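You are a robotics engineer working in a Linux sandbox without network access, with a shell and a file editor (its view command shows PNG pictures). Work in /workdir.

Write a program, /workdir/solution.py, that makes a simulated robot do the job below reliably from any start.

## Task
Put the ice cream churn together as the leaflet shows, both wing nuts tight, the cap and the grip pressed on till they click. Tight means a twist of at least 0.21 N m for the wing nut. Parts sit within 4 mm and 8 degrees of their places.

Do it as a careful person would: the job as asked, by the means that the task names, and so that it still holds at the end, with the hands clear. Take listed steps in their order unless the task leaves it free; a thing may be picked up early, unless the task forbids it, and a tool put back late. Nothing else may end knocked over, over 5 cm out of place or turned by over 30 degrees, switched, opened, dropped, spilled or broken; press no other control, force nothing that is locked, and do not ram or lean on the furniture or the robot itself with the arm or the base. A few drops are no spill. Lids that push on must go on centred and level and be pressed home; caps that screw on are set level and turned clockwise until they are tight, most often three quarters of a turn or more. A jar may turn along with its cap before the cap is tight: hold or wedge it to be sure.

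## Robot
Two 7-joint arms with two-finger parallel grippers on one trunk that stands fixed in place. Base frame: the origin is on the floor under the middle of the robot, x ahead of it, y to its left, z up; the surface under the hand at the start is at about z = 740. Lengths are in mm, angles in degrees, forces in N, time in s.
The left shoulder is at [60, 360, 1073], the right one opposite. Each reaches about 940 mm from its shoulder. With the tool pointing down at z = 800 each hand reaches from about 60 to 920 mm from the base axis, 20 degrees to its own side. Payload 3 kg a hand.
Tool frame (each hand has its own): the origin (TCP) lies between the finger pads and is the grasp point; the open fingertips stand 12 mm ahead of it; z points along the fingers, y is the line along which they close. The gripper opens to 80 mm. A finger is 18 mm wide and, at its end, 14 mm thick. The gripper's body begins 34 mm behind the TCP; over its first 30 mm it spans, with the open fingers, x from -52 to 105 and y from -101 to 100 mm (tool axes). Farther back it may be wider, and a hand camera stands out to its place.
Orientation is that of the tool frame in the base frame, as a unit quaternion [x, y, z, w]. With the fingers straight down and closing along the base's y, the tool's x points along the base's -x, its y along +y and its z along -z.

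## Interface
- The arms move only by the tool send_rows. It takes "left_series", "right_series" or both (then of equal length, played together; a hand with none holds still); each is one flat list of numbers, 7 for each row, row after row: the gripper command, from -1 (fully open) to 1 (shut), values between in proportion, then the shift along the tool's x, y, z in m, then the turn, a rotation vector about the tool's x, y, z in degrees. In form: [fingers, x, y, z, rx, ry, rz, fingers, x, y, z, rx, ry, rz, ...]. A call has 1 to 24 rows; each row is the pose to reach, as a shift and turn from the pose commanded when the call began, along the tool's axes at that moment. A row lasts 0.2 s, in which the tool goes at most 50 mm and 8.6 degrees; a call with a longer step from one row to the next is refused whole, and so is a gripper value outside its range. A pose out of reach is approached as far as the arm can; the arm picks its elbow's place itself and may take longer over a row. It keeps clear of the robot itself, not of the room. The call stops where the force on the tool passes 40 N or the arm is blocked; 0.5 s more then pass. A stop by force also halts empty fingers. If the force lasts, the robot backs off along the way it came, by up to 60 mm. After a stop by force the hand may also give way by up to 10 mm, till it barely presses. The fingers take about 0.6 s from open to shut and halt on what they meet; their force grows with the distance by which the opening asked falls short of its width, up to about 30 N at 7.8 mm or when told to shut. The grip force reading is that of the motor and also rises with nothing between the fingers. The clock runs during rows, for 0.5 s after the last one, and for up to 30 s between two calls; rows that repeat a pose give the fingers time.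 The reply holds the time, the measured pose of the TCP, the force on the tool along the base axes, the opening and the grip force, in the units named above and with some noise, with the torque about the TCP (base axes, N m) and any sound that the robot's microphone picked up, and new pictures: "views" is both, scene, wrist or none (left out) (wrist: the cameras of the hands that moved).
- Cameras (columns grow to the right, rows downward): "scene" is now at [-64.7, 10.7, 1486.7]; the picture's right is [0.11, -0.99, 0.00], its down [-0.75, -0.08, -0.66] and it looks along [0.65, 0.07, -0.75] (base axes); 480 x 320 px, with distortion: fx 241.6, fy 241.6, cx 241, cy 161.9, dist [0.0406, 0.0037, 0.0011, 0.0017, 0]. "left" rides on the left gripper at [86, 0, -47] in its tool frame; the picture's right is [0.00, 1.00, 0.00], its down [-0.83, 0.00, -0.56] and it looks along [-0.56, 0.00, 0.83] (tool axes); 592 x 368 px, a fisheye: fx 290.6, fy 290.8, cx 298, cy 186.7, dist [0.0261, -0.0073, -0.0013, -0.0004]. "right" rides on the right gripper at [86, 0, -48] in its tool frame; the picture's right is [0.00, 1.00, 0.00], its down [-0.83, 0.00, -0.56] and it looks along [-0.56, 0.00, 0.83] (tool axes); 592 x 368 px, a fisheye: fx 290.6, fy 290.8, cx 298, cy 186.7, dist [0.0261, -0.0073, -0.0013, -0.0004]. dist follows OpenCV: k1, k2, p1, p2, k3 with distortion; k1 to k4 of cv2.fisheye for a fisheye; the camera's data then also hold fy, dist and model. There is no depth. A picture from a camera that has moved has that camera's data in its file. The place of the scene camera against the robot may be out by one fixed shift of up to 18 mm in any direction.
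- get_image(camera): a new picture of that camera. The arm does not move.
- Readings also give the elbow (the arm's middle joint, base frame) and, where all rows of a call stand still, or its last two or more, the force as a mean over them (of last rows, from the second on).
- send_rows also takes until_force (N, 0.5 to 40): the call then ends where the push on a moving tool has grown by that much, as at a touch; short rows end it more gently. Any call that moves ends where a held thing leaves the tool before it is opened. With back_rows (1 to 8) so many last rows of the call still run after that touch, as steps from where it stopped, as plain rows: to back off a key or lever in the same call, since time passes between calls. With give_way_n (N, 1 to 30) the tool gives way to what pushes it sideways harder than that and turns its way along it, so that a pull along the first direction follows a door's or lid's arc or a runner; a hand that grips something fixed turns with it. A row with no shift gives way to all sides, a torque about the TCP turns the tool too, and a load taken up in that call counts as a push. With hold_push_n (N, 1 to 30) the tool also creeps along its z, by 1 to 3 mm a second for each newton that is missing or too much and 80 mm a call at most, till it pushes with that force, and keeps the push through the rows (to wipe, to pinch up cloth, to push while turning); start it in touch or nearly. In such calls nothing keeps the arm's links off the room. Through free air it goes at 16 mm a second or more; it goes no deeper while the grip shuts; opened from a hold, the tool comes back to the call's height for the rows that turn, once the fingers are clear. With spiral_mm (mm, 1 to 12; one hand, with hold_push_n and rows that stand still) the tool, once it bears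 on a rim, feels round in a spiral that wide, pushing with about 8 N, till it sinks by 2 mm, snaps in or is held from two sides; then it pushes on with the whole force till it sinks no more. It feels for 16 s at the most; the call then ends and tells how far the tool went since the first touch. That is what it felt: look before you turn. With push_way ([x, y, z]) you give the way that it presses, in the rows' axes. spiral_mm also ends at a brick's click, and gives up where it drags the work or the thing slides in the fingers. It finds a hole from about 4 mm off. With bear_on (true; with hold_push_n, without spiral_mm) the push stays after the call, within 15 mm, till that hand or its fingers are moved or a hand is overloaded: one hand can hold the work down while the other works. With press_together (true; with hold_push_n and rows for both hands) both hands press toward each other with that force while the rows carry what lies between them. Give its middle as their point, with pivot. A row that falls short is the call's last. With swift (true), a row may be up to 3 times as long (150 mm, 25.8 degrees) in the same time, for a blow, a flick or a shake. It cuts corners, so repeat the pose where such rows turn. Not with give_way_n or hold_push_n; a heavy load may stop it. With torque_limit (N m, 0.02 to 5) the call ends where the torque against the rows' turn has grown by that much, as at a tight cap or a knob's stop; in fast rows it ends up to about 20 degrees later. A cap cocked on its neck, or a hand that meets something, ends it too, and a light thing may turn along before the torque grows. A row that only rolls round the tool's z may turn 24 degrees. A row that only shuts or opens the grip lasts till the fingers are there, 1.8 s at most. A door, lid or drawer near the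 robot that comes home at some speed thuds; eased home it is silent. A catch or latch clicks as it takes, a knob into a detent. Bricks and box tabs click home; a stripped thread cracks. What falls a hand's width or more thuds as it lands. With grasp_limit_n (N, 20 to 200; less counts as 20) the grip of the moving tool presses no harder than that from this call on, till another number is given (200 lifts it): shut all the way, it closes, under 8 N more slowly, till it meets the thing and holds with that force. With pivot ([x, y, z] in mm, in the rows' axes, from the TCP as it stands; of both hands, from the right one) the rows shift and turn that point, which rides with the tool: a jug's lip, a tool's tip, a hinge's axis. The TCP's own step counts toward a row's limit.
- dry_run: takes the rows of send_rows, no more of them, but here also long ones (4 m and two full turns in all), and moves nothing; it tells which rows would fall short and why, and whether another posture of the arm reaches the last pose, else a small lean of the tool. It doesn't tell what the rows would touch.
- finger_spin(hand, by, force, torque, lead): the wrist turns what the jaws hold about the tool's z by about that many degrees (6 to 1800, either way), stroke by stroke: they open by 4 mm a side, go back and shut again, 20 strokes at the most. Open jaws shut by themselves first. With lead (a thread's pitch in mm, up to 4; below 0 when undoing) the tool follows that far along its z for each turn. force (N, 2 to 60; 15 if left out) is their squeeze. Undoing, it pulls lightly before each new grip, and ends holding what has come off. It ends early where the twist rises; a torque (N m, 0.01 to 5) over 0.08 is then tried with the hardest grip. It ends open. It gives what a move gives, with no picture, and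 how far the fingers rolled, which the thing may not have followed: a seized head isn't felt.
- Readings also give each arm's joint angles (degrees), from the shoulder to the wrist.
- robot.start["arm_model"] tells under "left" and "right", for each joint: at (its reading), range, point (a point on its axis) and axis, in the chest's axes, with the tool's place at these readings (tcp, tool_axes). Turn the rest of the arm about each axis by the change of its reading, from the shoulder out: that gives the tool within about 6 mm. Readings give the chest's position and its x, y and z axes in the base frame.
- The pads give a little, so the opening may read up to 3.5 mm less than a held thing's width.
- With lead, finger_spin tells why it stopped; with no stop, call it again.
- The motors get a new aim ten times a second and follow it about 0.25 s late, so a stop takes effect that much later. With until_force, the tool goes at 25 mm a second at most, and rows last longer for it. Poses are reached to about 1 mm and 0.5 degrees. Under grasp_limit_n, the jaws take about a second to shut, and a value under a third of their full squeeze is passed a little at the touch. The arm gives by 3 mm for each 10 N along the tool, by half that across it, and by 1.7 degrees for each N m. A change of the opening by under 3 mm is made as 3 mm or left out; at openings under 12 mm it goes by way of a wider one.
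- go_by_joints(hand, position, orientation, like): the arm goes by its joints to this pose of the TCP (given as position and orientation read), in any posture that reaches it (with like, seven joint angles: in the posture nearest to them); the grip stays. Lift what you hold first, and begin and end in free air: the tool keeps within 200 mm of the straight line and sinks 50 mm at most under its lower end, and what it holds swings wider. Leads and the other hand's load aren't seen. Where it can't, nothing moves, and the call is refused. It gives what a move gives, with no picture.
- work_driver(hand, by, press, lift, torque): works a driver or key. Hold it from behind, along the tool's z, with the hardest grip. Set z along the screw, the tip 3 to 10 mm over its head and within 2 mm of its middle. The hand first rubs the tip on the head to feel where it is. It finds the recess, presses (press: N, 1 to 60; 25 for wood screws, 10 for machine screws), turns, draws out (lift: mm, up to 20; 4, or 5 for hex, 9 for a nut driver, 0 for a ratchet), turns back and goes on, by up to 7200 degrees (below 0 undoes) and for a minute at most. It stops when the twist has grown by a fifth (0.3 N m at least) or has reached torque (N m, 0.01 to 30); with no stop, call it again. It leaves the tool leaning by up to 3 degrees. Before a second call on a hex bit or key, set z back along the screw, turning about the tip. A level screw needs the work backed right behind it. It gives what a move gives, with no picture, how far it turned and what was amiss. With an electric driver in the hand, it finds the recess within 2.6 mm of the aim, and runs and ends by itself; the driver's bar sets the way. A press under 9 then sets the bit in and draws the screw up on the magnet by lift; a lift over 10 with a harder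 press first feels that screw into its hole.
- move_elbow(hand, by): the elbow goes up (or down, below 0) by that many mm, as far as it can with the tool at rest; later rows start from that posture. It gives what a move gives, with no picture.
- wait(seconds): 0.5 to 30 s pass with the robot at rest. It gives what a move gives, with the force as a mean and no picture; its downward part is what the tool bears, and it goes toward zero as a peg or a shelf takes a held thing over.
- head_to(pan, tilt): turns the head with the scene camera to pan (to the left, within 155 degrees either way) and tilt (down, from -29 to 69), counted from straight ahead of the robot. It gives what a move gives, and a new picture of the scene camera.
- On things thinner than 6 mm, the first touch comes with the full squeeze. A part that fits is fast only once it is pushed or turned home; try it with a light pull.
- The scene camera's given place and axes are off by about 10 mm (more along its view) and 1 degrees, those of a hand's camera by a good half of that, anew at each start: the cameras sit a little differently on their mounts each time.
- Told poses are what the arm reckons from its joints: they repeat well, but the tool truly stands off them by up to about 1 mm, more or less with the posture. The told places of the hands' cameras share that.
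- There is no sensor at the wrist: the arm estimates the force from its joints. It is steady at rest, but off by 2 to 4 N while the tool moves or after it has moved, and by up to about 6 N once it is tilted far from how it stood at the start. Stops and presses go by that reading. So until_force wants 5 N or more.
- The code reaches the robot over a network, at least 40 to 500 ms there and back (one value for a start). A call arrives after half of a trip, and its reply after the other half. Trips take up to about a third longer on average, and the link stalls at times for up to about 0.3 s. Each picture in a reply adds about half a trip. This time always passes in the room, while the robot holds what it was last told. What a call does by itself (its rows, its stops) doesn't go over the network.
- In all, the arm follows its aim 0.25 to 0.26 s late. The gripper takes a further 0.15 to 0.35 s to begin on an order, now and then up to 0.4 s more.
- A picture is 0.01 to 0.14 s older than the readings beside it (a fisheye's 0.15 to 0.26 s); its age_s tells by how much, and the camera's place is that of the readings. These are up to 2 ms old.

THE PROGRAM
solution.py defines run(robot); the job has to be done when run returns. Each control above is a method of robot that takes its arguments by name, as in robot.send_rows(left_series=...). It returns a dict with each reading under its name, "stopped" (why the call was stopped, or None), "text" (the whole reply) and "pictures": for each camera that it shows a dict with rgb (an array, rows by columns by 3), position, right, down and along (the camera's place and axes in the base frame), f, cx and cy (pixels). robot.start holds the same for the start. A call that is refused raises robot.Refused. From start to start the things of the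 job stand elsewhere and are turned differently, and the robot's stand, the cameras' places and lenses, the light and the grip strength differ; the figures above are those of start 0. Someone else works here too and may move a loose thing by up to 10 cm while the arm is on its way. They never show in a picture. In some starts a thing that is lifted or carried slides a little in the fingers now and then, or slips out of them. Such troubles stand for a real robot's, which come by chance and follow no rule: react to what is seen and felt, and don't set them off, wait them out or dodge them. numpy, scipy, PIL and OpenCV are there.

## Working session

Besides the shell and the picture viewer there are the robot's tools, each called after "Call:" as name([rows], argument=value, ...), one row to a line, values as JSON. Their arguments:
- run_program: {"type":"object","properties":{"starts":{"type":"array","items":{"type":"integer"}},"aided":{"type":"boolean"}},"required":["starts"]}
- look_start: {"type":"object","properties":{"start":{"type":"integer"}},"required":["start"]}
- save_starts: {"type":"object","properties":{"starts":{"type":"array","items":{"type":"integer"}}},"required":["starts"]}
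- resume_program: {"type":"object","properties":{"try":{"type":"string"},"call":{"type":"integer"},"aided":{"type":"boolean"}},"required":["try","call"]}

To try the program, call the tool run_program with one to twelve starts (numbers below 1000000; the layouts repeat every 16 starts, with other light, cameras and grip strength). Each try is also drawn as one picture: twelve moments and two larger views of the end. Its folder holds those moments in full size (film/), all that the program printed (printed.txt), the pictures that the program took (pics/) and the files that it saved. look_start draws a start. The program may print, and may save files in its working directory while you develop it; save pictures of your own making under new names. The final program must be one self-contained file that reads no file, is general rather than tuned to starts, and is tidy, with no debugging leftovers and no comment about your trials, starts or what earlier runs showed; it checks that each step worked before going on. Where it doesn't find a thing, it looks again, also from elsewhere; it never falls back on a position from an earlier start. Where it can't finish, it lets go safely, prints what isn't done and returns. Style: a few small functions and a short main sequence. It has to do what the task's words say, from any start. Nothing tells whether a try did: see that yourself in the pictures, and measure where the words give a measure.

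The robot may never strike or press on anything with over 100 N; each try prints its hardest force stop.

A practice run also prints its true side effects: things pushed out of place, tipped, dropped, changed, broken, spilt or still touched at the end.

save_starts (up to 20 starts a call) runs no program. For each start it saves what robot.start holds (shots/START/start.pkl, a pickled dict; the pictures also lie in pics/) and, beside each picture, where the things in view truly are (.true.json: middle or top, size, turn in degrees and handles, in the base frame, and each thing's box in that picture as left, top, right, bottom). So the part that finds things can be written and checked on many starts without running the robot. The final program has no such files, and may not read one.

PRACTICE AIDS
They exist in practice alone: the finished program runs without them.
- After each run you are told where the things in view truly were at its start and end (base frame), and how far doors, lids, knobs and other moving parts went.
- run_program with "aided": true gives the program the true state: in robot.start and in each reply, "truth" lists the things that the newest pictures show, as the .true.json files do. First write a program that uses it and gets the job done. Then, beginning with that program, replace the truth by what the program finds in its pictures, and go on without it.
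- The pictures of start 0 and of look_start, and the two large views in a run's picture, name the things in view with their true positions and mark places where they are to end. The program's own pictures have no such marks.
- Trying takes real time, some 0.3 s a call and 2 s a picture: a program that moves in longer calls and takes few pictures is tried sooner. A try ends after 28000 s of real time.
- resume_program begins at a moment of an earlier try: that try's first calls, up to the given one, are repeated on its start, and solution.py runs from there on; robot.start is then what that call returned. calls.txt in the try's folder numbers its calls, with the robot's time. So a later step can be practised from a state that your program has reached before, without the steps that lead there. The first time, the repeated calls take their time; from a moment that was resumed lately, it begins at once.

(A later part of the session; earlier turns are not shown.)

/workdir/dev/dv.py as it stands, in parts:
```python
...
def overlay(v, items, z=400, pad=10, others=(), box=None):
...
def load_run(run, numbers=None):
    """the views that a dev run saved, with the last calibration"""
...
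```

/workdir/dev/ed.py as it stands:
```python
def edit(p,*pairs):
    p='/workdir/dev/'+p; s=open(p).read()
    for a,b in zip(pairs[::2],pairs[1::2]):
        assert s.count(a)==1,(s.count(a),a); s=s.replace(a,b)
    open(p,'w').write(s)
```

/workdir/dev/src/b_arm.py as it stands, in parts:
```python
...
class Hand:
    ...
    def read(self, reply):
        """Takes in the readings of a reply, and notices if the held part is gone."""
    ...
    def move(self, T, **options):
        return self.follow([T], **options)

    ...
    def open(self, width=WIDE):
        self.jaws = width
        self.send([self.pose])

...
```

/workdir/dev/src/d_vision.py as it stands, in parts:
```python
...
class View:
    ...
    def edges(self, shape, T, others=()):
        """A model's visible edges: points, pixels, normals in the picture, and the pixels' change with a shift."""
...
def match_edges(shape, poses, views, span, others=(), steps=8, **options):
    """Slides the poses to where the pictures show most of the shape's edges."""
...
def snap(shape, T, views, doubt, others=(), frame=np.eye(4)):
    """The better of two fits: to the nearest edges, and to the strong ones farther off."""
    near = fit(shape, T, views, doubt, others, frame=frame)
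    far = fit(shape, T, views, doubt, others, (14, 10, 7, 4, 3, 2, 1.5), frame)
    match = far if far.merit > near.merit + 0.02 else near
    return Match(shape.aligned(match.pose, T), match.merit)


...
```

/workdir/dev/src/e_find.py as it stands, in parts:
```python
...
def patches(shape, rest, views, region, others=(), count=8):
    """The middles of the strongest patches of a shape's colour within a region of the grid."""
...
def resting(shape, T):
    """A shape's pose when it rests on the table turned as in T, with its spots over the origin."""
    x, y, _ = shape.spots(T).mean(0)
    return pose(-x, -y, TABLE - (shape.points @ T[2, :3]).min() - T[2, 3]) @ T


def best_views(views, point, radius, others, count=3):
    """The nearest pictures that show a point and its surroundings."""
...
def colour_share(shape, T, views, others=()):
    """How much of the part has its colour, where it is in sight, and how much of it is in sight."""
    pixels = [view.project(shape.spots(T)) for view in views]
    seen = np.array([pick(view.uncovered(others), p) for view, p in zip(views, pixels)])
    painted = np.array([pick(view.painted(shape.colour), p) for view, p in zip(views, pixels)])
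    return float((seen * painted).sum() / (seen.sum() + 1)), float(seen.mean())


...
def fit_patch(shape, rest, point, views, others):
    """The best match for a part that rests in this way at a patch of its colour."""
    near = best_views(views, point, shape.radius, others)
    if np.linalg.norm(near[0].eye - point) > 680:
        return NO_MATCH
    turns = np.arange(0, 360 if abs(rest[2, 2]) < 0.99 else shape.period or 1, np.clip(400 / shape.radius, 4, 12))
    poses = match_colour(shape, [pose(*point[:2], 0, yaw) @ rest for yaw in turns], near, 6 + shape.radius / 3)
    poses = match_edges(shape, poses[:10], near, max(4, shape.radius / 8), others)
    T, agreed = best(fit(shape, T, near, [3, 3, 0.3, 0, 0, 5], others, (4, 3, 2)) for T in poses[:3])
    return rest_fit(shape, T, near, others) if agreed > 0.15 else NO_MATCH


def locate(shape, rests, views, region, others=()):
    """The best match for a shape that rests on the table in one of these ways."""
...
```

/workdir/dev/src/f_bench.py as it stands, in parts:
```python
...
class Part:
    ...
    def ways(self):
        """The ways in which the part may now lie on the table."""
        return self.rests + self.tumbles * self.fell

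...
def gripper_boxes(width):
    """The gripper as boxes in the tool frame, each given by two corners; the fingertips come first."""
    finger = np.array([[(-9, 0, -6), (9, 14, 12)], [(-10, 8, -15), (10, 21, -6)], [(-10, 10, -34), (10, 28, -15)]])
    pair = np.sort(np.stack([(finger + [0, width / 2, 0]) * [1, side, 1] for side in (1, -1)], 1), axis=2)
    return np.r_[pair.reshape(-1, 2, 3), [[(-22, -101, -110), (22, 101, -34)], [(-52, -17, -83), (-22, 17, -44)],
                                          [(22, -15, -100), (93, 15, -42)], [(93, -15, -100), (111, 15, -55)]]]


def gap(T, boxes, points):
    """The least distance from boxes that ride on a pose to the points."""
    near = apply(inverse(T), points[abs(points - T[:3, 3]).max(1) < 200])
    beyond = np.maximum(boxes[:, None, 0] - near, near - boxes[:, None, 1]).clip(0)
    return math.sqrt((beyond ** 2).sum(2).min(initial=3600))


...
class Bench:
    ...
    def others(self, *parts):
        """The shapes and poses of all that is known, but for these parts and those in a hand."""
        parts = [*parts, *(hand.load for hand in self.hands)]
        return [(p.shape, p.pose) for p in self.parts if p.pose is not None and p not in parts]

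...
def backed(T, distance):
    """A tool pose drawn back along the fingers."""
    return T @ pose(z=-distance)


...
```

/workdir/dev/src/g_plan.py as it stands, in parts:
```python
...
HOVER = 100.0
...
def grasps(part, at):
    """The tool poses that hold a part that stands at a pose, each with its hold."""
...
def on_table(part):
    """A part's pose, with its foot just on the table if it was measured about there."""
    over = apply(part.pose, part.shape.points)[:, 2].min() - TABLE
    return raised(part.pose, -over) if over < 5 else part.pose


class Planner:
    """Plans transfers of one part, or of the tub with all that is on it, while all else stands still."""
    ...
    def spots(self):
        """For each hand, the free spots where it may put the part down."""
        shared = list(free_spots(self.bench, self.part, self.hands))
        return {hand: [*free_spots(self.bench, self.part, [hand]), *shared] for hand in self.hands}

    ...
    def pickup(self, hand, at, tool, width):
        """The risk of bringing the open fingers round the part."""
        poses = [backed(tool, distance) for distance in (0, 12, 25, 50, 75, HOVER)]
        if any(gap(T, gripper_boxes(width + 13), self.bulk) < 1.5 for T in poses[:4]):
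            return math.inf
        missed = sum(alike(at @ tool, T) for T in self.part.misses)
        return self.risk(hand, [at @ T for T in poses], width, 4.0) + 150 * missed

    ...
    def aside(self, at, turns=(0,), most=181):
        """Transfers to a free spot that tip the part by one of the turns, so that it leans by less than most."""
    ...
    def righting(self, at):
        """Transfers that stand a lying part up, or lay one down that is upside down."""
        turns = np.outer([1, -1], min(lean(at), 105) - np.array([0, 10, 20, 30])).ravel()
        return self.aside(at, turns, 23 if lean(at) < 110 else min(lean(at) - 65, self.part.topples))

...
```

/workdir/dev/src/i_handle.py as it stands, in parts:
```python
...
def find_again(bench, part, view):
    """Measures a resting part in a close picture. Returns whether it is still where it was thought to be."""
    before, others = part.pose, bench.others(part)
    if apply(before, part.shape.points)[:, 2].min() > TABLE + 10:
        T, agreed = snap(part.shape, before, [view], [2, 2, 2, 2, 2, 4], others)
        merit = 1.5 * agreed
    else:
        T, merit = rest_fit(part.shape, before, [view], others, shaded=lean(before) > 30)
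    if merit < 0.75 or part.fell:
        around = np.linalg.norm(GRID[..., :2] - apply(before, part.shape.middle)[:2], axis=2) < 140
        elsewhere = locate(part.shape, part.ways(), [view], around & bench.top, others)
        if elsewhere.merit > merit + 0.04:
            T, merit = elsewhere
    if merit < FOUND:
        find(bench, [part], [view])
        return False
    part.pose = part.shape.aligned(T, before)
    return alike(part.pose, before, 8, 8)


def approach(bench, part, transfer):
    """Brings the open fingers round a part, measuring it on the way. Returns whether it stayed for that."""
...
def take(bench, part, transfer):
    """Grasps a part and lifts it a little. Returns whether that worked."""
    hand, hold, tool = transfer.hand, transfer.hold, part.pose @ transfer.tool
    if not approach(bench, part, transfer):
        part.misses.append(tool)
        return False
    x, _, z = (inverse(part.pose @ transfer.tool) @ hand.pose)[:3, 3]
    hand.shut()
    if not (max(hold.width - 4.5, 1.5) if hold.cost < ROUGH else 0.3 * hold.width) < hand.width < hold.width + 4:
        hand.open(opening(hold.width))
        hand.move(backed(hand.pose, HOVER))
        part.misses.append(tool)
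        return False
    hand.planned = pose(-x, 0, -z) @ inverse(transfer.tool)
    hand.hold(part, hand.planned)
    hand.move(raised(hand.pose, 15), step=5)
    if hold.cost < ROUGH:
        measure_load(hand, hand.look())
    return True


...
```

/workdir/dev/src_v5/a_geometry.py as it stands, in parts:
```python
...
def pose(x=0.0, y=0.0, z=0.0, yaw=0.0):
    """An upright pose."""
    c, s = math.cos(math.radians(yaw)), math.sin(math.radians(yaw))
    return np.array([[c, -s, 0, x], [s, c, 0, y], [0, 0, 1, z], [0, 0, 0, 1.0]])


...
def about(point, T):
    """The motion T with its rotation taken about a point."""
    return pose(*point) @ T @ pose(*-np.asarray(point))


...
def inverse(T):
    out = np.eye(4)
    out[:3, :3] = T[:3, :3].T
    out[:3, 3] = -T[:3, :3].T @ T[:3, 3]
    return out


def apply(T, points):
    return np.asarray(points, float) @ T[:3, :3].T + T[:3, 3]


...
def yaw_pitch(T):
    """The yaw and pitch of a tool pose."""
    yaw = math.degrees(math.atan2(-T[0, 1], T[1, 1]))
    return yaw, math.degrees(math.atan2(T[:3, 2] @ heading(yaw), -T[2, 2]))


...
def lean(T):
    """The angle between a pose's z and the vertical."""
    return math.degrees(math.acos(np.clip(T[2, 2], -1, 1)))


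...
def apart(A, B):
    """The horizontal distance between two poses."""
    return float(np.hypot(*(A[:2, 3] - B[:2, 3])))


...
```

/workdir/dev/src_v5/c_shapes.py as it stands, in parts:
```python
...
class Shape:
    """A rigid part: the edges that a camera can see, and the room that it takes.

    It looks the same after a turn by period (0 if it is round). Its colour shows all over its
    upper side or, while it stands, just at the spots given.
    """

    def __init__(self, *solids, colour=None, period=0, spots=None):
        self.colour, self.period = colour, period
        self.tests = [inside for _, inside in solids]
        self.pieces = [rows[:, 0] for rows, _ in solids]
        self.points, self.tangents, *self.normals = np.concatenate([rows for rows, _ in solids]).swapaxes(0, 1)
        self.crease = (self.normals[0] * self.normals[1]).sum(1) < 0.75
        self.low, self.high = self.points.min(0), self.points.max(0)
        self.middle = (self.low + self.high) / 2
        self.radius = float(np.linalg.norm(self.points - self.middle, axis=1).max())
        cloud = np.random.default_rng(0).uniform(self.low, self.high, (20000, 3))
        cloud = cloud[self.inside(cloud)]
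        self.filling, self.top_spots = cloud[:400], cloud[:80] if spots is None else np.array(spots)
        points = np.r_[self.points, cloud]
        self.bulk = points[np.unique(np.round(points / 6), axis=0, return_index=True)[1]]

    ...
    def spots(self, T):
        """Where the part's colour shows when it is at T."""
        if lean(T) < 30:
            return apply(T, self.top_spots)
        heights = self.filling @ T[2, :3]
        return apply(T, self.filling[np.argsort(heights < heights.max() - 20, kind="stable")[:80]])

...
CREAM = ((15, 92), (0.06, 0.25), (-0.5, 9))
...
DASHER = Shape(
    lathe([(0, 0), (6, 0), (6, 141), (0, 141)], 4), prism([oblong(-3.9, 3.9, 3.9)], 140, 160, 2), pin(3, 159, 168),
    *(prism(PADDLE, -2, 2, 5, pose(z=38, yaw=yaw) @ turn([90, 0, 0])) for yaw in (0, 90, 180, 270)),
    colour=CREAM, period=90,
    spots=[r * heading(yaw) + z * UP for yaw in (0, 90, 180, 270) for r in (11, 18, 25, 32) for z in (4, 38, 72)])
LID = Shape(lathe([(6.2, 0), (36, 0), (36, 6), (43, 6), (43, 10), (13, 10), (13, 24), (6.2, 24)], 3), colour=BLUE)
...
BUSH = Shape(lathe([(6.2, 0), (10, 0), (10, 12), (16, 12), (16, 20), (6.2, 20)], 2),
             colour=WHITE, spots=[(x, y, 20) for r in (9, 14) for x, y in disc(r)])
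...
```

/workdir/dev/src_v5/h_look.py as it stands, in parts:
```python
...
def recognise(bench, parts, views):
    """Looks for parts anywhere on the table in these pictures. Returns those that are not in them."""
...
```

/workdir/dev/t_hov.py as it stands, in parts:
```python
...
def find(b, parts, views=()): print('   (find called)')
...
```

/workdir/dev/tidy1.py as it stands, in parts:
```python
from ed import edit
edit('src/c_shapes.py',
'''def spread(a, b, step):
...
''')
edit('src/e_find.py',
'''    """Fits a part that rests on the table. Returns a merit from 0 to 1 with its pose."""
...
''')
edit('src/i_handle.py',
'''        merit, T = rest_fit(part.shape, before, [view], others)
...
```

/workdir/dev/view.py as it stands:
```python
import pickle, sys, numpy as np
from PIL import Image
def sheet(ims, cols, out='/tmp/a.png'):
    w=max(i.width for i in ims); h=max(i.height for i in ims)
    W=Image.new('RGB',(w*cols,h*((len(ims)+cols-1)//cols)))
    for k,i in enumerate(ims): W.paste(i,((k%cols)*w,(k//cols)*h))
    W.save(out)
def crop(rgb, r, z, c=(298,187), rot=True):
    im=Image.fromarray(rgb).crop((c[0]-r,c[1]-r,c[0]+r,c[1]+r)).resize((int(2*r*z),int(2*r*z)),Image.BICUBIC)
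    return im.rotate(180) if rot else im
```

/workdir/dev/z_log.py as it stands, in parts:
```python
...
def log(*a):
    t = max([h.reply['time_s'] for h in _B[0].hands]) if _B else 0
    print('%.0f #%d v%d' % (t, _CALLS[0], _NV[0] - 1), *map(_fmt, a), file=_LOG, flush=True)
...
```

Call:
run_program(starts=[0,2,3,4,6,7])

```text
start 0: the program ran to its end; ended at 371 s after 141 calls; force stops 0; side effects: none; picture: runs/057_start0/film.png
truly, at the start (base frame, mm): churn tub middle [581.0, 138.0, 822.0], turned -175.0 degrees; cream can middle [766.0, 237.0, 792.0], turned 77.0 degrees; churn dasher middle [804.0, 447.0, 824.0], turned 100.0 degrees; can lid middle [521.0, 292.0, 752.0], turned -179.0 degrees; churn yoke middle [448.0, -64.0, 746.0], turned 175.0 degrees; bearing bush middle [465.0, 409.0, 750.0], turned -143.0 degrees; churn crank middle [624.0, -41.0, 759.0], turned 174.0 degrees; wing nut middle [777.0, 139.0, 746.0], turned -74.0 degrees; wing nut middle [475.0, -147.0, 746.0], turned 52.0 degrees; shaft cap middle [664.0, -198.0, 748.0], turned 162.0 degrees; crank grip middle [757.0, -4.0, 752.0], turned -120.0 degrees
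truly, at the end (base frame, mm): churn tub middle [581.0, 138.0, 822.0], turned -175.0 degrees; cream can middle [766.0, 237.0, 792.0], turned 77.0 degrees; churn dasher middle [786.0, 366.0, 766.0], turned -140.0 degrees; can lid middle [521.0, 292.0, 752.0], turned -179.0 degrees; churn yoke middle [448.0, -64.0, 746.0], turned 175.0 degrees; bearing bush middle [768.0, 452.0, 750.0], turned -33.0 degrees; churn crank middle [624.0, -41.0, 759.0], turned 174.0 degrees; wing nut middle [777.0, 139.0, 746.0], turned -74.0 degrees; wing nut middle [475.0, -147.0, 746.0], turned 52.0 degrees; shaft cap middle [664.0, -198.0, 748.0], turned 162.0 degrees; crank grip middle [757.0, -4.0, 752.0], turned -120.0 degrees

start 2: the program ran to its end; ended at 326 s after 150 calls; force stops 0; side effects: none; picture: runs/057_start2/film.png
truly, at the start (base frame, mm): churn tub middle [521.0, 21.0, 822.0], turned -177.0 degrees; cream can middle [735.0, 110.0, 792.0], turned 38.0 degrees; churn dasher middle [760.0, 243.0, 824.0], turned -149.0 degrees; can lid middle [558.0, 226.0, 752.0], turned 131.0 degrees; churn yoke middle [650.0, -248.0, 746.0], turned -85.0 degrees; bearing bush middle [730.0, 350.0, 750.0], turned 133.0 degrees; churn crank middle [772.0, -141.0, 759.0], turned -21.0 degrees; wing nut middle [470.0, -187.0, 746.0], turned -46.0 degrees; wing nut middle [731.0, -209.0, 746.0], turned -126.0 degrees; shaft cap middle [763.0, -29.0, 748.0], turned -14.0 degrees; crank grip middle [579.0, -239.0, 752.0], turned 157.0 degrees; leaflet middle [946.0, 35.0, 873.0], turned -91.0 degrees
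truly, at the end (base frame, mm): churn tub middle [521.0, 21.0, 822.0], turned -177.0 degrees; cream can middle [735.0, 110.0, 792.0], turned 38.0 degrees; churn dasher middle [647.0, 477.0, 824.0], turned 166.0 degrees; can lid middle [558.0, 226.0, 752.0], turned 131.0 degrees; churn yoke middle [650.0, -248.0, 746.0], turned -85.0 degrees; bearing bush middle [744.0, 332.0, 750.0], turned -120.0 degrees; churn crank middle [772.0, -141.0, 759.0], turned -21.0 degrees; wing nut middle [470.0, -187.0, 746.0], turned -46.0 degrees; wing nut middle [731.0, -209.0, 746.0], turned -126.0 degrees; shaft cap middle [763.0, -29.0, 748.0], turned -14.0 degrees; crank grip middle [579.0, -239.0, 752.0], turned 157.0 degrees

start 3: the program ran to its end; ended at 652 s after 253 calls; force stops 0; side effects: none; picture: runs/057_start3/film.png
truly, at the start (base frame, mm): churn tub middle [715.0, 212.0, 822.0], turned -85.0 degrees; cream can middle [914.0, 255.0, 792.0], turned 168.0 degrees; churn dasher middle [795.0, 524.0, 824.0], turned -131.0 degrees; can lid middle [597.0, 453.0, 752.0], turned -2.0 degrees; churn yoke middle [571.0, -283.0, 746.0], turned -103.0 degrees; bearing bush middle [807.0, 385.0, 750.0], turned 95.0 degrees; churn crank middle [602.0, -90.0, 759.0], turned -58.0 degrees; wing nut middle [871.0, 73.0, 746.0], turned -127.0 degrees; wing nut middle [591.0, 96.0, 746.0], turned 73.0 degrees; shaft cap middle [877.0, -294.0, 748.0], turned 47.0 degrees; crank grip middle [705.0, -204.0, 752.0], turned 143.0 degrees
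truly, at the end (base frame, mm): churn tub middle [715.0, 212.0, 822.0], turned -85.0 degrees; cream can middle [914.0, 255.0, 792.0], turned 168.0 degrees; churn dasher middle [409.0, -27.0, 824.0], turned 105.0 degrees; can lid middle [597.0, 453.0, 752.0], turned -2.0 degrees; churn yoke middle [571.0, -283.0, 746.0], turned -103.0 degrees; bearing bush middle [791.0, 445.0, 753.0], turned -122.0 degrees; churn crank middle [602.0, -90.0, 759.0], turned -58.0 degrees; wing nut middle [871.0, 73.0, 746.0], turned -127.0 degrees; wing nut middle [591.0, 96.0, 746.0], turned 73.0 degrees; shaft cap middle [877.0, -294.0, 748.0], turned 47.0 degrees; crank grip middle [705.0, -204.0, 752.0], turned 143.0 degrees

start 4: the program ran to its end; ended at 383 s after 168 calls; force stops 0; side effects: none; picture: runs/057_start4/film.png
truly, at the start (base frame, mm): churn tub middle [560.0, 18.0, 822.0], turned -115.0 degrees; cream can middle [923.0, 301.0, 792.0], turned 103.0 degrees; churn dasher middle [805.0, 345.0, 824.0], turned 84.0 degrees; can lid middle [587.0, 355.0, 752.0], turned -158.0 degrees; churn yoke middle [554.0, -264.0, 746.0], turned 88.0 degrees; bearing bush middle [708.0, 205.0, 750.0], turned 32.0 degrees; churn crank middle [746.0, 110.0, 759.0], turned 113.0 degrees; wing nut middle [771.0, -367.0, 746.0], turned -66.0 degrees; wing nut middle [609.0, -365.0, 746.0], turned -89.0 degrees; shaft cap middle [672.0, -223.0, 748.0], turned -47.0 degrees; crank grip middle [849.0, -73.0, 752.0], turned -108.0 degrees
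truly, at the end (base frame, mm): churn tub middle [560.0, 19.0, 822.0], turned -115.0 degrees; cream can middle [923.0, 301.0, 792.0], turned 103.0 degrees; churn dasher middle [768.0, 380.0, 824.0], turned 75.0 degrees; can lid middle [587.0, 355.0, 752.0], turned -158.0 degrees; churn yoke middle [554.0, -264.0, 746.0], turned 88.0 degrees; bearing bush middle [792.0, 236.0, 750.0], turned -85.0 degrees; churn crank middle [746.0, 110.0, 759.0], turned 113.0 degrees; wing nut middle [771.0, -367.0, 746.0], turned -66.0 degrees; wing nut middle [609.0, -365.0, 746.0], turned -89.0 degrees; shaft cap middle [672.0, -223.0, 748.0], turned -47.0 degrees; crank grip middle [849.0, -73.0, 752.0], turned -108.0 degrees

start 6: the program ran to its end; ended at 430 s after 167 calls; force stops 0; side effects: none; picture: runs/057_start6/film.png
truly, at the start (base frame, mm): churn tub middle [624.0, -81.0, 822.0], turned -90.0 degrees; cream can middle [609.0, 250.0, 792.0], turned -107.0 degrees; churn dasher middle [840.0, 272.0, 824.0], turned -176.0 degrees; can lid middle [574.0, 378.0, 752.0], turned 38.0 degrees; churn yoke middle [426.0, -297.0, 746.0], turned -131.0 degrees; bearing bush middle [531.0, 140.0, 750.0], turned -84.0 degrees; churn crank middle [621.0, -242.0, 759.0], turned -152.0 degrees; wing nut middle [432.0, 98.0, 746.0], turned 45.0 degrees; wing nut middle [698.0, -266.0, 746.0], turned 63.0 degrees; shaft cap middle [503.0, 3.0, 748.0], turned 18.0 degrees; crank grip middle [733.0, -395.0, 752.0], turned 5.0 degrees
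truly, at the end (base frame, mm): churn tub middle [624.0, -81.0, 822.0], turned -90.0 degrees; cream can middle [609.0, 250.0, 792.0], turned -107.0 degrees; churn dasher middle [792.0, 309.0, 824.0], turned -15.0 degrees; can lid middle [574.0, 378.0, 752.0], turned 38.0 degrees; churn yoke middle [426.0, -297.0, 746.0], turned -131.0 degrees; bearing bush middle [648.0, -460.0, 750.0], turned 126.0 degrees; churn crank middle [621.0, -242.0, 759.0], turned -152.0 degrees; wing nut middle [432.0, 98.0, 746.0], turned 45.0 degrees; wing nut middle [698.0, -266.0, 746.0], turned 63.0 degrees; shaft cap middle [503.0, 3.0, 748.0], turned 18.0 degrees; crank grip middle [733.0, -395.0, 752.0], turned 5.0 degrees

start 7: the program ran to its end; ended at 165 s after 64 calls; force stops 0; side effects: none; picture: runs/057_start7/film.png
truly, at the start (base frame, mm): churn tub middle [560.0, 122.0, 822.0], turned -177.0 degrees; cream can middle [700.0, 349.0, 792.0], turned 118.0 degrees; churn dasher middle [705.0, 480.0, 824.0], turned 21.0 degrees; can lid middle [355.0, 263.0, 752.0], turned -59.0 degrees; churn yoke middle [612.0, -139.0, 746.0], turned 173.0 degrees; bearing bush middle [444.0, 504.0, 750.0], turned -44.0 degrees; churn crank middle [369.0, 109.0, 759.0], turned -45.0 degrees; wing nut middle [771.0, -240.0, 746.0], turned 78.0 degrees; wing nut middle [657.0, -246.0, 746.0], turned -44.0 degrees; shaft cap middle [760.0, -72.0, 748.0], turned -19.0 degrees; crank grip middle [531.0, -19.0, 752.0], turned 3.0 degrees; rock salt packet middle [950.0, -320.0, 825.0], turned -99.0 degrees; leaflet middle [914.0, 69.0, 873.0], turned -94.0 degrees
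truly, at the end (base frame, mm): churn tub middle [560.0, 122.0, 822.0], turned -177.0 degrees; cream can middle [700.0, 349.0, 792.0], turned 118.0 degrees; churn dasher middle [839.0, 491.0, 766.0], turned 79.0 degrees; can lid middle [355.0, 263.0, 752.0], turned -59.0 degrees; churn yoke middle [612.0, -139.0, 746.0], turned 173.0 degrees; bearing bush middle [838.0, 439.0, 750.0], turned -100.0 degrees; churn crank middle [369.0, 109.0, 759.0], turned -45.0 degrees; wing nut middle [771.0, -240.0, 746.0], turned 78.0 degrees; wing nut middle [657.0, -246.0, 746.0], turned -44.0 degrees; shaft cap middle [760.0, -72.0, 748.0], turned -19.0 degrees; crank grip middle [531.0, -19.0, 752.0], turned 3.0 degrees
```

```bash
cd /workdir/runs; for s in 0 2 3 4 6 7; do echo "== $s"; grep -E "TUMBLED|RECOVERED" 057_start$s/log.txt | cut -c1-130; done; for s in 0 7; do echo == $s; grep -E "plan|find_again|FAILED|take" 057_start$s/log.txt | cut -c1-170 | head -12; done; echo; grep -E "plan|find_again|FAILED|take|RECOV" 057_start3/log.txt | grep bush | cut -c1-170
```

```text
== 0
176 #70 v27 TUMBLED dasher <760.9 377.1 774.8 y30.4 l90.0> [0. 1. 0.]
176 #70 v27 NOT RECOVERED dasher the dasher could not be taken
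242 #98 v36 TUMBLED bush <842.8 341.2 748.8 y129.4 l63.0> [0.  0.9 0.5]
351 #130 v46 RECOVERED bush <768.1 449.6 754.5 y-10.6 l0.3>
== 2
140 #56 v21 TUMBLED dasher <458.1 532.2 767.5 y60.6 l90.0> [ 0.7  0.7 -0. ]
191 #80 v29 RECOVERED dasher <649.3 476.6 754.8 y75.7 l0.2>
254 #111 v39 TUMBLED bush <700.5 218.8 748.1 y-179.1 l63.0> [0.  0.9 0.5]
307 #138 v48 RECOVERED bush <747.5 330.7 755.0 y-119.5 l0.0>
== 3
243 #92 v32 TUMBLED dasher <352.8 165.4 775.0 y30.0 l90.0> [-0.  1. -0.]
435 #165 v52 RECOVERED dasher <396.6 -46.7 754.0 y-75.4 l0.4>
521 #203 v62 TUMBLED bush <791.3 434.7 749.0 y-177.4 l63.0> [0.  0.9 0.5]
644 #248 v77 NOT RECOVERED bush the bush was not found
== 4
176 #69 v25 TUMBLED dasher <769.6 591.6 767.1 y-0.2 l90.0> [ 0.7  0.7 -0. ]
230 #94 v33 RECOVERED dasher <768.8 379.9 755.4 y74.8 l0.3>
294 #126 v43 TUMBLED bush <584.9 208.0 748.9 y91.7 l63.0> [-0.   0.9  0.5]
358 #155 v52 RECOVERED bush <670.6 236.5 755.3 y-119.9 l0.2>
== 6
175 #62 v21 TUMBLED dasher <787.2 199.4 768.0 y179.3 l90.0> [ 0.7  0.7 -0. ]
238 #87 v29 RECOVERED dasher <792.3 309.2 754.6 y-135.2 l0.4>
348 #129 v39 TUMBLED bush <644.4 -442.6 748.1 y-1.3 l63.0> [-0.   0.9  0.5]
409 #155 v48 RECOVERED bush <647.5 -459.2 754.3 y-89.8 l0.3>
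== 7
118 #43 v17 NOT RECOVERED dasher the dasher slipped out of the fingers
154 #58 v22 NOT RECOVERED bush the bush slipped out of the fingers
== 0
115 #45 v18 find_again dasher -> False <803.8 447.8 740.9 y10.8 l0.0>
115 #45 v18 take dasher -> False w 79.80
130 #48 v19 find_again dasher -> True <803.7 446.7 740.8 y10.2 l0.0>
141 #55 v22 take dasher -> True w 7.80
176 #70 v27 plan dasher <760.9 377.1 774.8 y30.4 l90.0> (None False)
176 #70 v27 NOT RECOVERED dasher the dasher could not be taken
189 #73 v28 find_again bush -> True <466.6 409.1 739.6 y-3.5 l0.0>
199 #80 v31 take bush -> True w 30.70
242 #98 v36 plan bush <842.8 341.2 748.8 y129.4 l63.0> (Tr(left yp[-30.   0.] w33 goal<772.8 441.3 748.9 y-164.8 l63.0>) c333 False)
281 #101 v37 find_again bush -> False <775.5 432.5 748.9 y146.0 l63.0>
281 #101 v37 take bush -> False w 45.50
281 #101 v37 plan bush <775.5 432.5 748.9 y146.0 l63.0> (Tr(left yp[ 90. -48.] w32 goal<768.8 452.0 740.4 y-10.4 l2.4>) c121 False)
== 7
100 #35 v14 find_again dasher -> True <705.4 480.1 739.6 y20.7 l0.0>
112 #42 v17 take dasher -> True w 7.60
118 #43 v17 set_down FAILED the dasher slipped out of the fingers
128 #46 v18 find_again bush -> True <445.3 503.7 740.8 y-1.4 l0.0>
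140 #53 v21 take bush -> True w 29.50
154 #58 v22 set_down FAILED the bush slipped out of the fingers

462 #175 v54 find_again bush -> True <807.6 384.4 739.9 y-1.0 l0.0>
474 #182 v57 take bush -> True w 30.50
521 #203 v62 plan bush <791.3 434.7 749.0 y-177.4 l63.0> (Tr(left yp[-30. -33.] w32 goal<576.0 19.9 740.0 y-119.5 l0.2>) c107 False)
644 #248 v77 find FAILED the bush was not found
644 #248 v77 find_again FAILED the bush was not found
644 #248 v77 approach FAILED the bush was not found
644 #248 v77 take FAILED the bush was not found
644 #248 v77 NOT RECOVERED bush the bush was not found
```

```bash
cd /workdir/dev && cat > t_hov2.py <<'E'
from dv import *
tiles = []
run = '057_start3'
V, H, b = load_run(run, [63, 62, 61, 60, 59]); v = V[63]
for p, T in zip(b.parts, v.poses): p.pose = T
part = b.bush; others = b.others(part)
T, agreed = snap(part.shape, part.pose, [v], [4, 4, 0.3, 0, 0, 5], others)
print(agreed, colour_share(BUSH, T, [v], others), apart(T, part.pose))
tiles += [overlay(v, [(BUSH, part.pose)], 400, 40, others), overlay(v, [(BUSH, T)], 400, 40, others)]
tiles += [overlay(V[k], [(BUSH, part.pose)], 400, 20, others) for k in (59, 60)]
V, H, b = load_run('057_start0', [24, 25, 26, 27])
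tiles += [Image.fromarray(V[k].rgb).rotate(180).resize((400, 249)) for k in V]
W = 4; im = Image.new('RGB', (400 * W, 660))
for i, t in enumerate(tiles): im.paste(t, (400 * (i % W), 400 * (i // W)))
im.save('/tmp/a.png')
E
python3 t_hov2.py
```

```text
0.2591765187680721 (0.042426215277777776, 1.0) 1.4342021939857807
```

View /tmp/a.png

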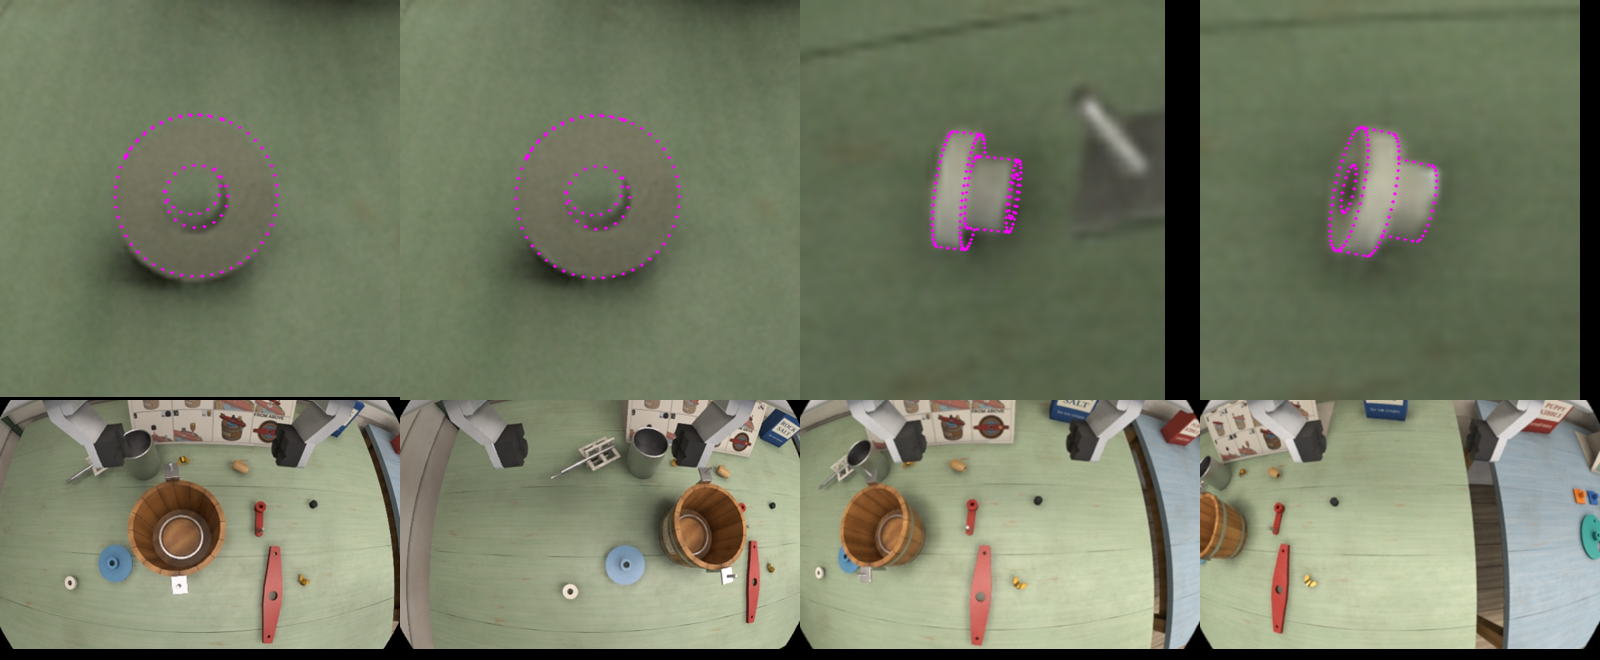

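```bash
cd /workdir/dev && cat > /tmp/p.py <<'E'
import sys; sys.path.insert(0, '/workdir/dev')
from ed import edit
edit('src/i_handle.py', "        find(bench, [part], [view])\n", "        find(bench, recognise(bench, [part], [view]))\n",
'''    """Grasps a part and lifts it a little. Returns whether that worked."""
    hand, hold, tool = transfer.hand, transfer.hold, part.pose @ transfer.tool
    if not approach(bench, part, transfer):
        part.misses.append(tool)
        return False
''', '''    """Grasps a part and lifts it a little. Returns whether that worked; if not, the grasp stays noted as a miss."""
    hand, hold = transfer.hand, transfer.hold
    part.misses.append(part.pose @ transfer.tool)
    if not approach(bench, part, transfer):
        return False
''', '''        hand.move(backed(hand.pose, HOVER))
        part.misses.append(tool)
        return False
''', '''        hand.move(backed(hand.pose, HOVER))
        return False
    part.misses.pop()
''')
E
python3 /tmp/p.py; cat > /tmp/t.py <<'E'
import sys; sys.path.insert(0, '/workdir/dev')
from dv import *
run = '057_start0'
V, H, b = load_run(run, [28]); v = V[28]
for p, T in zip(b.parts, v.poses): p.pose = T
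c = pickle.load(open(f'/workdir/runs/{run}/cp_survey.pkl', 'rb')); b.top, b.walls = c['top'], c['walls']
V, H, _ = load_run(run, [24, 25, 26, 27]); b.dasher.fell = True
print(recognise(b, [b.dasher], list(V.values())), b.dasher.pose)
P = Planner(b, b.dasher); at = on_table(b.dasher)
for T, hold in grasps(b.dasher, at):
    r = [P.pickup(h, at, inverse(at) @ T, hold.width) for h in b.hands]
    if hold.cost < 100: print(np.round(yaw_pitch(T)), hold.width, np.round(r), round(min(gap(backed(inverse(at) @ T, d), gripper_boxes(hold.width + 13), P.bulk) for d in (0, 12, 25, 50)), 1))
print(next(P.aside(at), None), P.spots)
print(next(P.righting(at), None))
E
python3 /tmp/t.py | cut -c1-200
```

```text
[] [[  0.86  -0.     0.51 760.88]
 [  0.51   0.    -0.86 377.14]
 [  0.     1.     0.   774.76]
 [  0.     0.     0.     1.  ]]
[-60.   0.] 8 [inf inf] 4.6
[-60.  10.] 8 [inf inf] 0.0
[-60. -10.] 8 [inf inf] 4.5
[-60.  15.] 8 [inf inf] 0.0
[-60. -15.] 8 [inf inf] 4.5
[-60.  20.] 8 [inf inf] 0.0
[-60. -20.] 8 [inf inf] 4.5
[-60.  30.] 8 [inf inf] 0.0
[-60. -30.] 8 [inf inf] 4.5
[-60.  38.] 8 [inf inf] 0.0
[-60. -38.] 8 [inf inf] 4.6
[-60. -45.] 8 [inf inf] 5.0
[-60. -55.] 8 [inf inf] 5.5
[-60. -65.] 8 [inf inf] 5.9
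[120.   0.] 8 [inf inf] 4.6
[120.  10.] 8 [inf inf] 4.5
[120. -10.] 8 [inf inf] 5.9
[120.  15.] 8 [inf inf] 4.5
[120. -15.] 8 [inf inf] 6.0
[120.  20.] 8 [inf inf] 4.5
[120. -20.] 8 [inf inf] 6.0
[120.  30.] 8 [inf inf] 4.5
[120. -30.] 8 [inf inf] 0.0
[120.  38.] 8 [inf inf] 4.6
[120. -38.] 8 [inf inf] 0.0
[120. -45.] 8 [inf inf] 0.0
[120. -55.] 8 [inf inf] 0.0
[120. -65.] 8 [inf inf] 0.0
None {<dv.Hand object at 0x7f91c6c79a90>: [array([672., 452.,   0.]), array([768., 452.,   0.]), array([864., 476.,   0.]), array([ 720., -364.,    0.]), array([ 792., -268.,    0.]), array([744., 404
None
```

```bash
cd /workdir/dev && cat > /tmp/t.py <<'E'
import sys; sys.path.insert(0, '/workdir/dev')
from dv import *
run = '057_start0'
V, H, b = load_run(run, [28]); v = V[28]
for p, T in zip(b.parts, v.poses): p.pose = T
c = pickle.load(open(f'/workdir/runs/{run}/cp_survey.pkl', 'rb')); b.top, b.walls = c['top'], c['walls']
V, H, _ = load_run(run, [24, 25, 26, 27]); b.dasher.fell = True; views = list(V.values()); others = b.others(b.dasher); tiles = []
for way in b.dasher.ways():
    rest = resting(DASHER, way)
    for at in patches(DASHER, rest, views, b.top, others)[:2]:
        m = fit_patch(DASHER, rest, at, views, others)
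        print(way[2, :3], at, '%.2f' % m.merit, None if m.pose is None else (m.pose[:3, 3], m.pose[:3, 2]), len(best_views(views, at, DASHER.radius, others)))
        if m.merit > 0.3: tiles.append(overlay(V[25], [(DASHER, m.pose)], 400, 30, others))
im = Image.new('RGB', (400 * len(tiles), 400))
for i, t in enumerate(tiles): im.paste(t, (400 * i, 0))
im.save('/tmp/a.png')
E
python3 /tmp/t.py | cut -c1-200
```

```text
[0. 0. 1.] [776. 360. 778.] 0.45 (array([782.19, 340.85, 739.96]), array([-0., -0.,  1.])) 1
[0. 0. 1.] [732. 424. 778.] 0.35 (array([766.89, 371.39, 739.98]), array([-0.,  0.,  1.])) 3
[0.71 0.71 0.  ] [772.   356.   780.51] 0.59 (array([796.01, 310.11, 765.93]), array([-0.47,  0.88, -0.  ])) 1
[0. 1. 0.] [772.   356.   782.78] 0.73 (array([760.88, 377.14, 774.76]), array([ 0.51, -0.86,  0.  ])) 1
```

View /tmp/a.png

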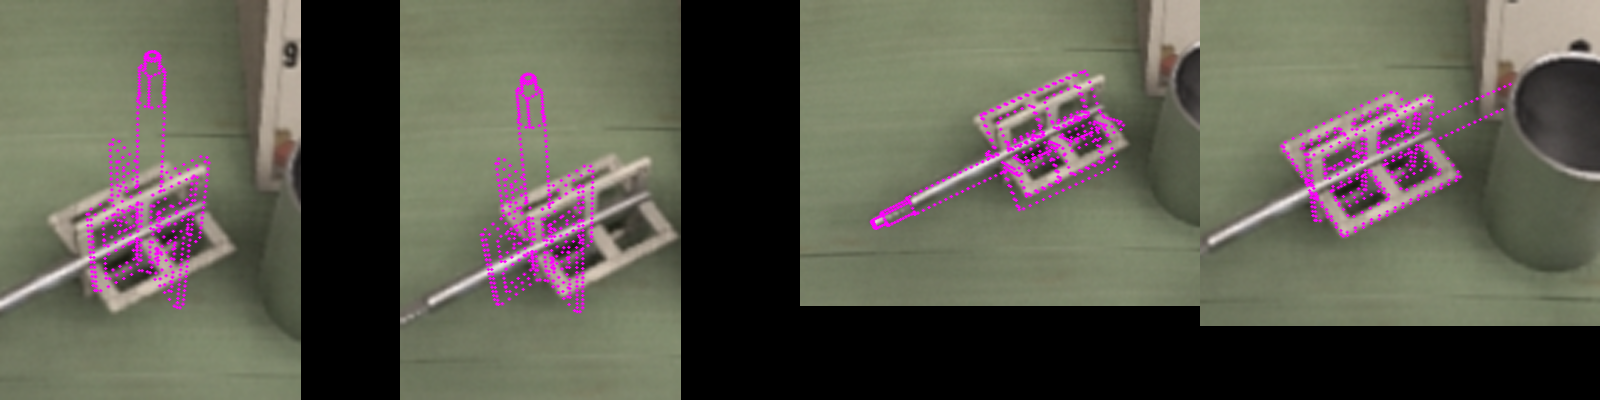

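```bash
cd /workdir/dev && cat > /tmp/p.py <<'E'
import sys; sys.path.insert(0, '/workdir/dev')
from ed import edit
edit('src/e_find.py', '''    poses = match_edges(shape, poses[:10], near, max(4, shape.radius / 8), others)
''', '''    swapped = [about(shape.spots(T).mean(0), pose(yaw=180)) @ T for T in poses[:5] if lean(T) > 30]
    poses = match_edges(shape, poses[:10] + swapped, near, max(4, shape.radius / 8), others)
''')
E
python3 /tmp/p.py; python3 /tmp/t.py | cut -c1-200; cat t_bright.py; cat par.sh
```

```text
[0. 0. 1.] [776. 360. 778.] 0.45 (array([782.19, 340.85, 739.96]), array([-0., -0.,  1.])) 1
[0. 0. 1.] [732. 424. 778.] 0.35 (array([766.89, 371.39, 739.98]), array([-0.,  0.,  1.])) 3
[0.71 0.71 0.  ] [772.   356.   780.51] 0.59 (array([796.01, 310.11, 765.93]), array([-0.47,  0.88, -0.  ])) 1
[0. 1. 0.] [772.   356.   782.78] 0.73 (array([760.88, 377.14, 774.76]), array([ 0.51, -0.86,  0.  ])) 1
"""t_bright.py level runs...: the survey's pictures made brighter"""
from dv import *
import re
level_=float(os.environ.get('LEVEL',215))
for run in sys.argv[1:]:
    L=open(f'/workdir/runs/{run}/log.txt').read(); m=re.search(r'v(\d+) CHECKPOINT survey',L)
    if not m: continue
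    V,H,b=load_run(run,set(range(int(m.group(1))+1))); c=pickle.load(open(f'/workdir/runs/{run}/cp_survey.pkl','rb'))
    rng=np.random.default_rng(int(run.split('start')[1])); side=['left','right'][rng.integers(2)]; views=[]; gain=None; H[side].table_tint=None
    for v in V.values():
        if v.d['side']==side and level_:
            if gain is None: gain=level_/np.median(v.rgb[60:250,150:450,1])
            v.d['pic']['rgb']=np.clip(v.rgb*gain,0,255).astype(np.uint8)
        H[v.d['side']].table_tint=H[v.d['side']].table_tint
        h=H[v.d['side']]; h.pose=v.d['pose']; h.width=v.d['width']; views.append(View(v.d['pic'],h)); views[-1].colours()
    b.tub.pose=c['parts'][0][0]; b.map_table(views); recognise(b,b.parts[1:],views); out=[]
    for p in b.parts[1:]:
        true=[T for q,(T,_) in zip(b.parts,c['parts']) if q.shape is p.shape]
        if p.pose is None: out.append(p.name+' missing')
        elif min(np.linalg.norm(apply(p.pose,p.shape.middle)-apply(T,p.shape.middle)) for T in true)>8: out.append(p.name+' WRONG')
    print(run,side,'top %.2f'%((b.top&c['top']).sum()/c['top'].sum()),out,flush=True)
#!/bin/bash
# par.sh script a b c ... : splits the arguments over two processes
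s=$1; shift; n=$(( ($# + 1) / 2 ))
export OMP_NUM_THREADS=1 OPENBLAS_NUM_THREADS=1
python3 $s "${@:1:$n}" > /tmp/o1 2>&1 &
python3 $s "${@:$((n+1))}" > /tmp/o2 2>&1; wait; cat /tmp/o1 /tmp/o2
```

```bash
cd /workdir/dev && cat >> /tmp/t.py <<'E'
T = pose(760.88, 377.14, 774.76) @ np.block([[np.array([[0.86, 0, 0.51], [0.51, 0, -0.86], [0, 1, 0]]), np.zeros((3, 1))], [np.zeros((1, 3)), np.ones((1, 1))]])
T[:3, :3] = Rotation.from_matrix(T[:3, :3]).as_matrix()
S = about(DASHER.spots(T).mean(0), pose(yaw=180)) @ T
near = best_views(views, np.array([772, 356, 782.]), DASHER.radius, others)
print(DASHER.spots(T).mean(0), apply(T, [0, 0, 38]))
for X in (T, S):
    m = snap(DASHER, X, near, [4, 4, .3, 0, 0, 5], others); print(m.merit, colour_share(DASHER, m.pose, near, others), m.pose[:3, 3], len(near[0].edges(DASHER, m.pose, others)[0]))
tiles = [overlay(near[0], [(DASHER, m.pose)], 600, 30, others)]; tiles[0].save('/tmp/a.png')
E
python3 /tmp/t.py | tail -3| cut -c1-200
```

```text
[787.11 329.2  782.54] [780.26 344.46 774.76]
0.6146706864960316 (0.8745052083333333, 0.925) [760.95 377.15 774.67] 432
0.3399023770686968 (0.7252150909810127, 0.975) [812.47 279.77 774.75] 495
```

View /tmp/a.png

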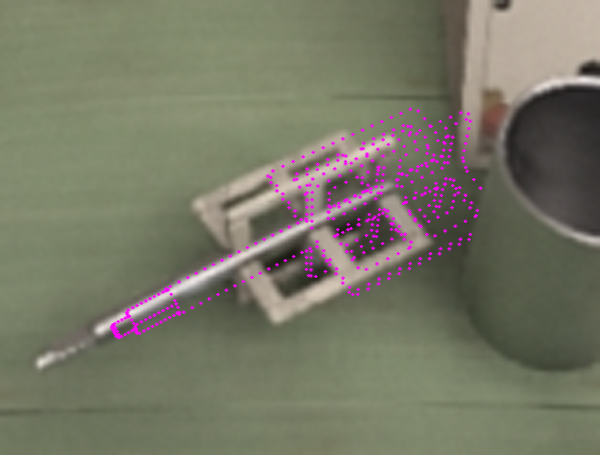

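```bash
cd /workdir/dev && cat > /tmp/p.py <<'E'
import sys; sys.path.insert(0, '/workdir/dev')
from ed import edit
edit('src/c_shapes.py', '''    upper side or, while it stands, just at the spots given.
''', '''    upper side or, while it stands, just at the spots given. An open frame shows these however it lies.
''', '''colour=None, period=0, spots=None):
        self.colour, self.period = colour, period
''', '''colour=None, period=0, spots=None, open_frame=False):
        self.colour, self.period, self.open_frame = colour, period, open_frame
''', "        if lean(T) < 30:\n            return apply(T, self.top_spots)", "        if lean(T) < 30 or self.open_frame:\n            return apply(T, self.top_spots)",
"    colour=CREAM, period=90,\n", "    colour=CREAM, period=90, open_frame=True,\n")
E
python3 /tmp/p.py; cat > t_ld.py <<'E'
from dv import *
import re
tiles = []
cases = [(r, int(m.group(1))) for r in sorted(os.path.basename(os.path.dirname(f)) for f in glob.glob('/workdir/runs/05[567]_*/log.txt')) for m in re.finditer(r'v(\d+) (?:TUMBLED|plan) dasher <[^>]* l90', open(f'/workdir/runs/{r}/log.txt').read())]
cases = list({r: (r, k) for r, k in cases[::-1]}.values())[::-1]
for run, k in cases:
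    V, H, b = load_run(run, range(k - 3, k + 1)); views = list(V.values())
    for p, T in zip(b.parts, V[k].poses): p.pose = T
    b.top = pickle.load(open(f'/workdir/runs/{run}/cp_survey.pkl', 'rb'))['top']; b.dasher.fell = True; others = b.others(b.dasher)
    T, merit = locate(DASHER, b.dasher.ways(), views, b.top, others)
    print(run, k, '%.2f' % merit, T[:3, 3], T[2, :3])
    tiles.append(overlay(best_views(views, apply(T, DASHER.middle), 80, others)[0], [(DASHER, T)], 300, 15, others))
W = 6; im = Image.new('RGB', (300 * W, 300 * ((len(tiles) + W - 1) // W)))
for i, t in enumerate(tiles): im.paste(t, (300 * (i % W), 300 * (i // W)))
im.save('/tmp/a.png')
E
python3 t_ld.py; python3 t_hov.py | grep -v bush; python3 t_ld.py >/dev/null
```

```text
055_start97 46 0.83 [728.47 285.66 765.81] [ 0.71  0.71 -0.  ]
056_start0 54 0.77 [487.   528.26 775.78] [-0.  1. -0.]
056_start2 22 0.83 [438.08 475.36 776.3 ] [ 0.  1. -0.]
056_start3 54 0.76 [849.31 352.76 774.96] [ 0.  1. -0.]
056_start4 55 0.81 [390.36 284.17 775.64] [ 0.  1. -0.]
056_start6 27 0.73 [792.36 200.13 776.07] [ 0.  1. -0.]
057_start0 27 0.77 [760.89 377.13 774.75] [0. 1. 0.]
057_start2 21 0.81 [458.13 532.19 767.5 ] [ 0.71  0.71 -0.  ]
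057_start3 32 0.79 [389.1   99.27 776.93] [-0.  1. -0.]
057_start4 25 0.76 [769.6  591.53 767.09] [ 0.71  0.71 -0.  ]
057_start6 21 0.79 [787.37 199.33 768.02] [ 0.71  0.71 -0.  ]
056_start0 55 dasher False [580.79 469.78 774.46] [ 1. -0. -0.] 0.56 t 2.0
056_start0 60 dasher False [580.39 469.2  774.77] [1. 0. 0.] 0.58 t 1.1
   (find called)Traceback (most recent call last):
  File "/workdir/dev/t_hov.py", line 12, in <module>
    print(run, k, name, r, T[:3, 3], T[2, :3], '%.2f' % rest_fit(part.shape, T, [v], others, True).merit, 't %.1f' % (time.time() - t))
                           ~^^^^^^^
TypeError: 'NoneType' object is not subscriptable
```

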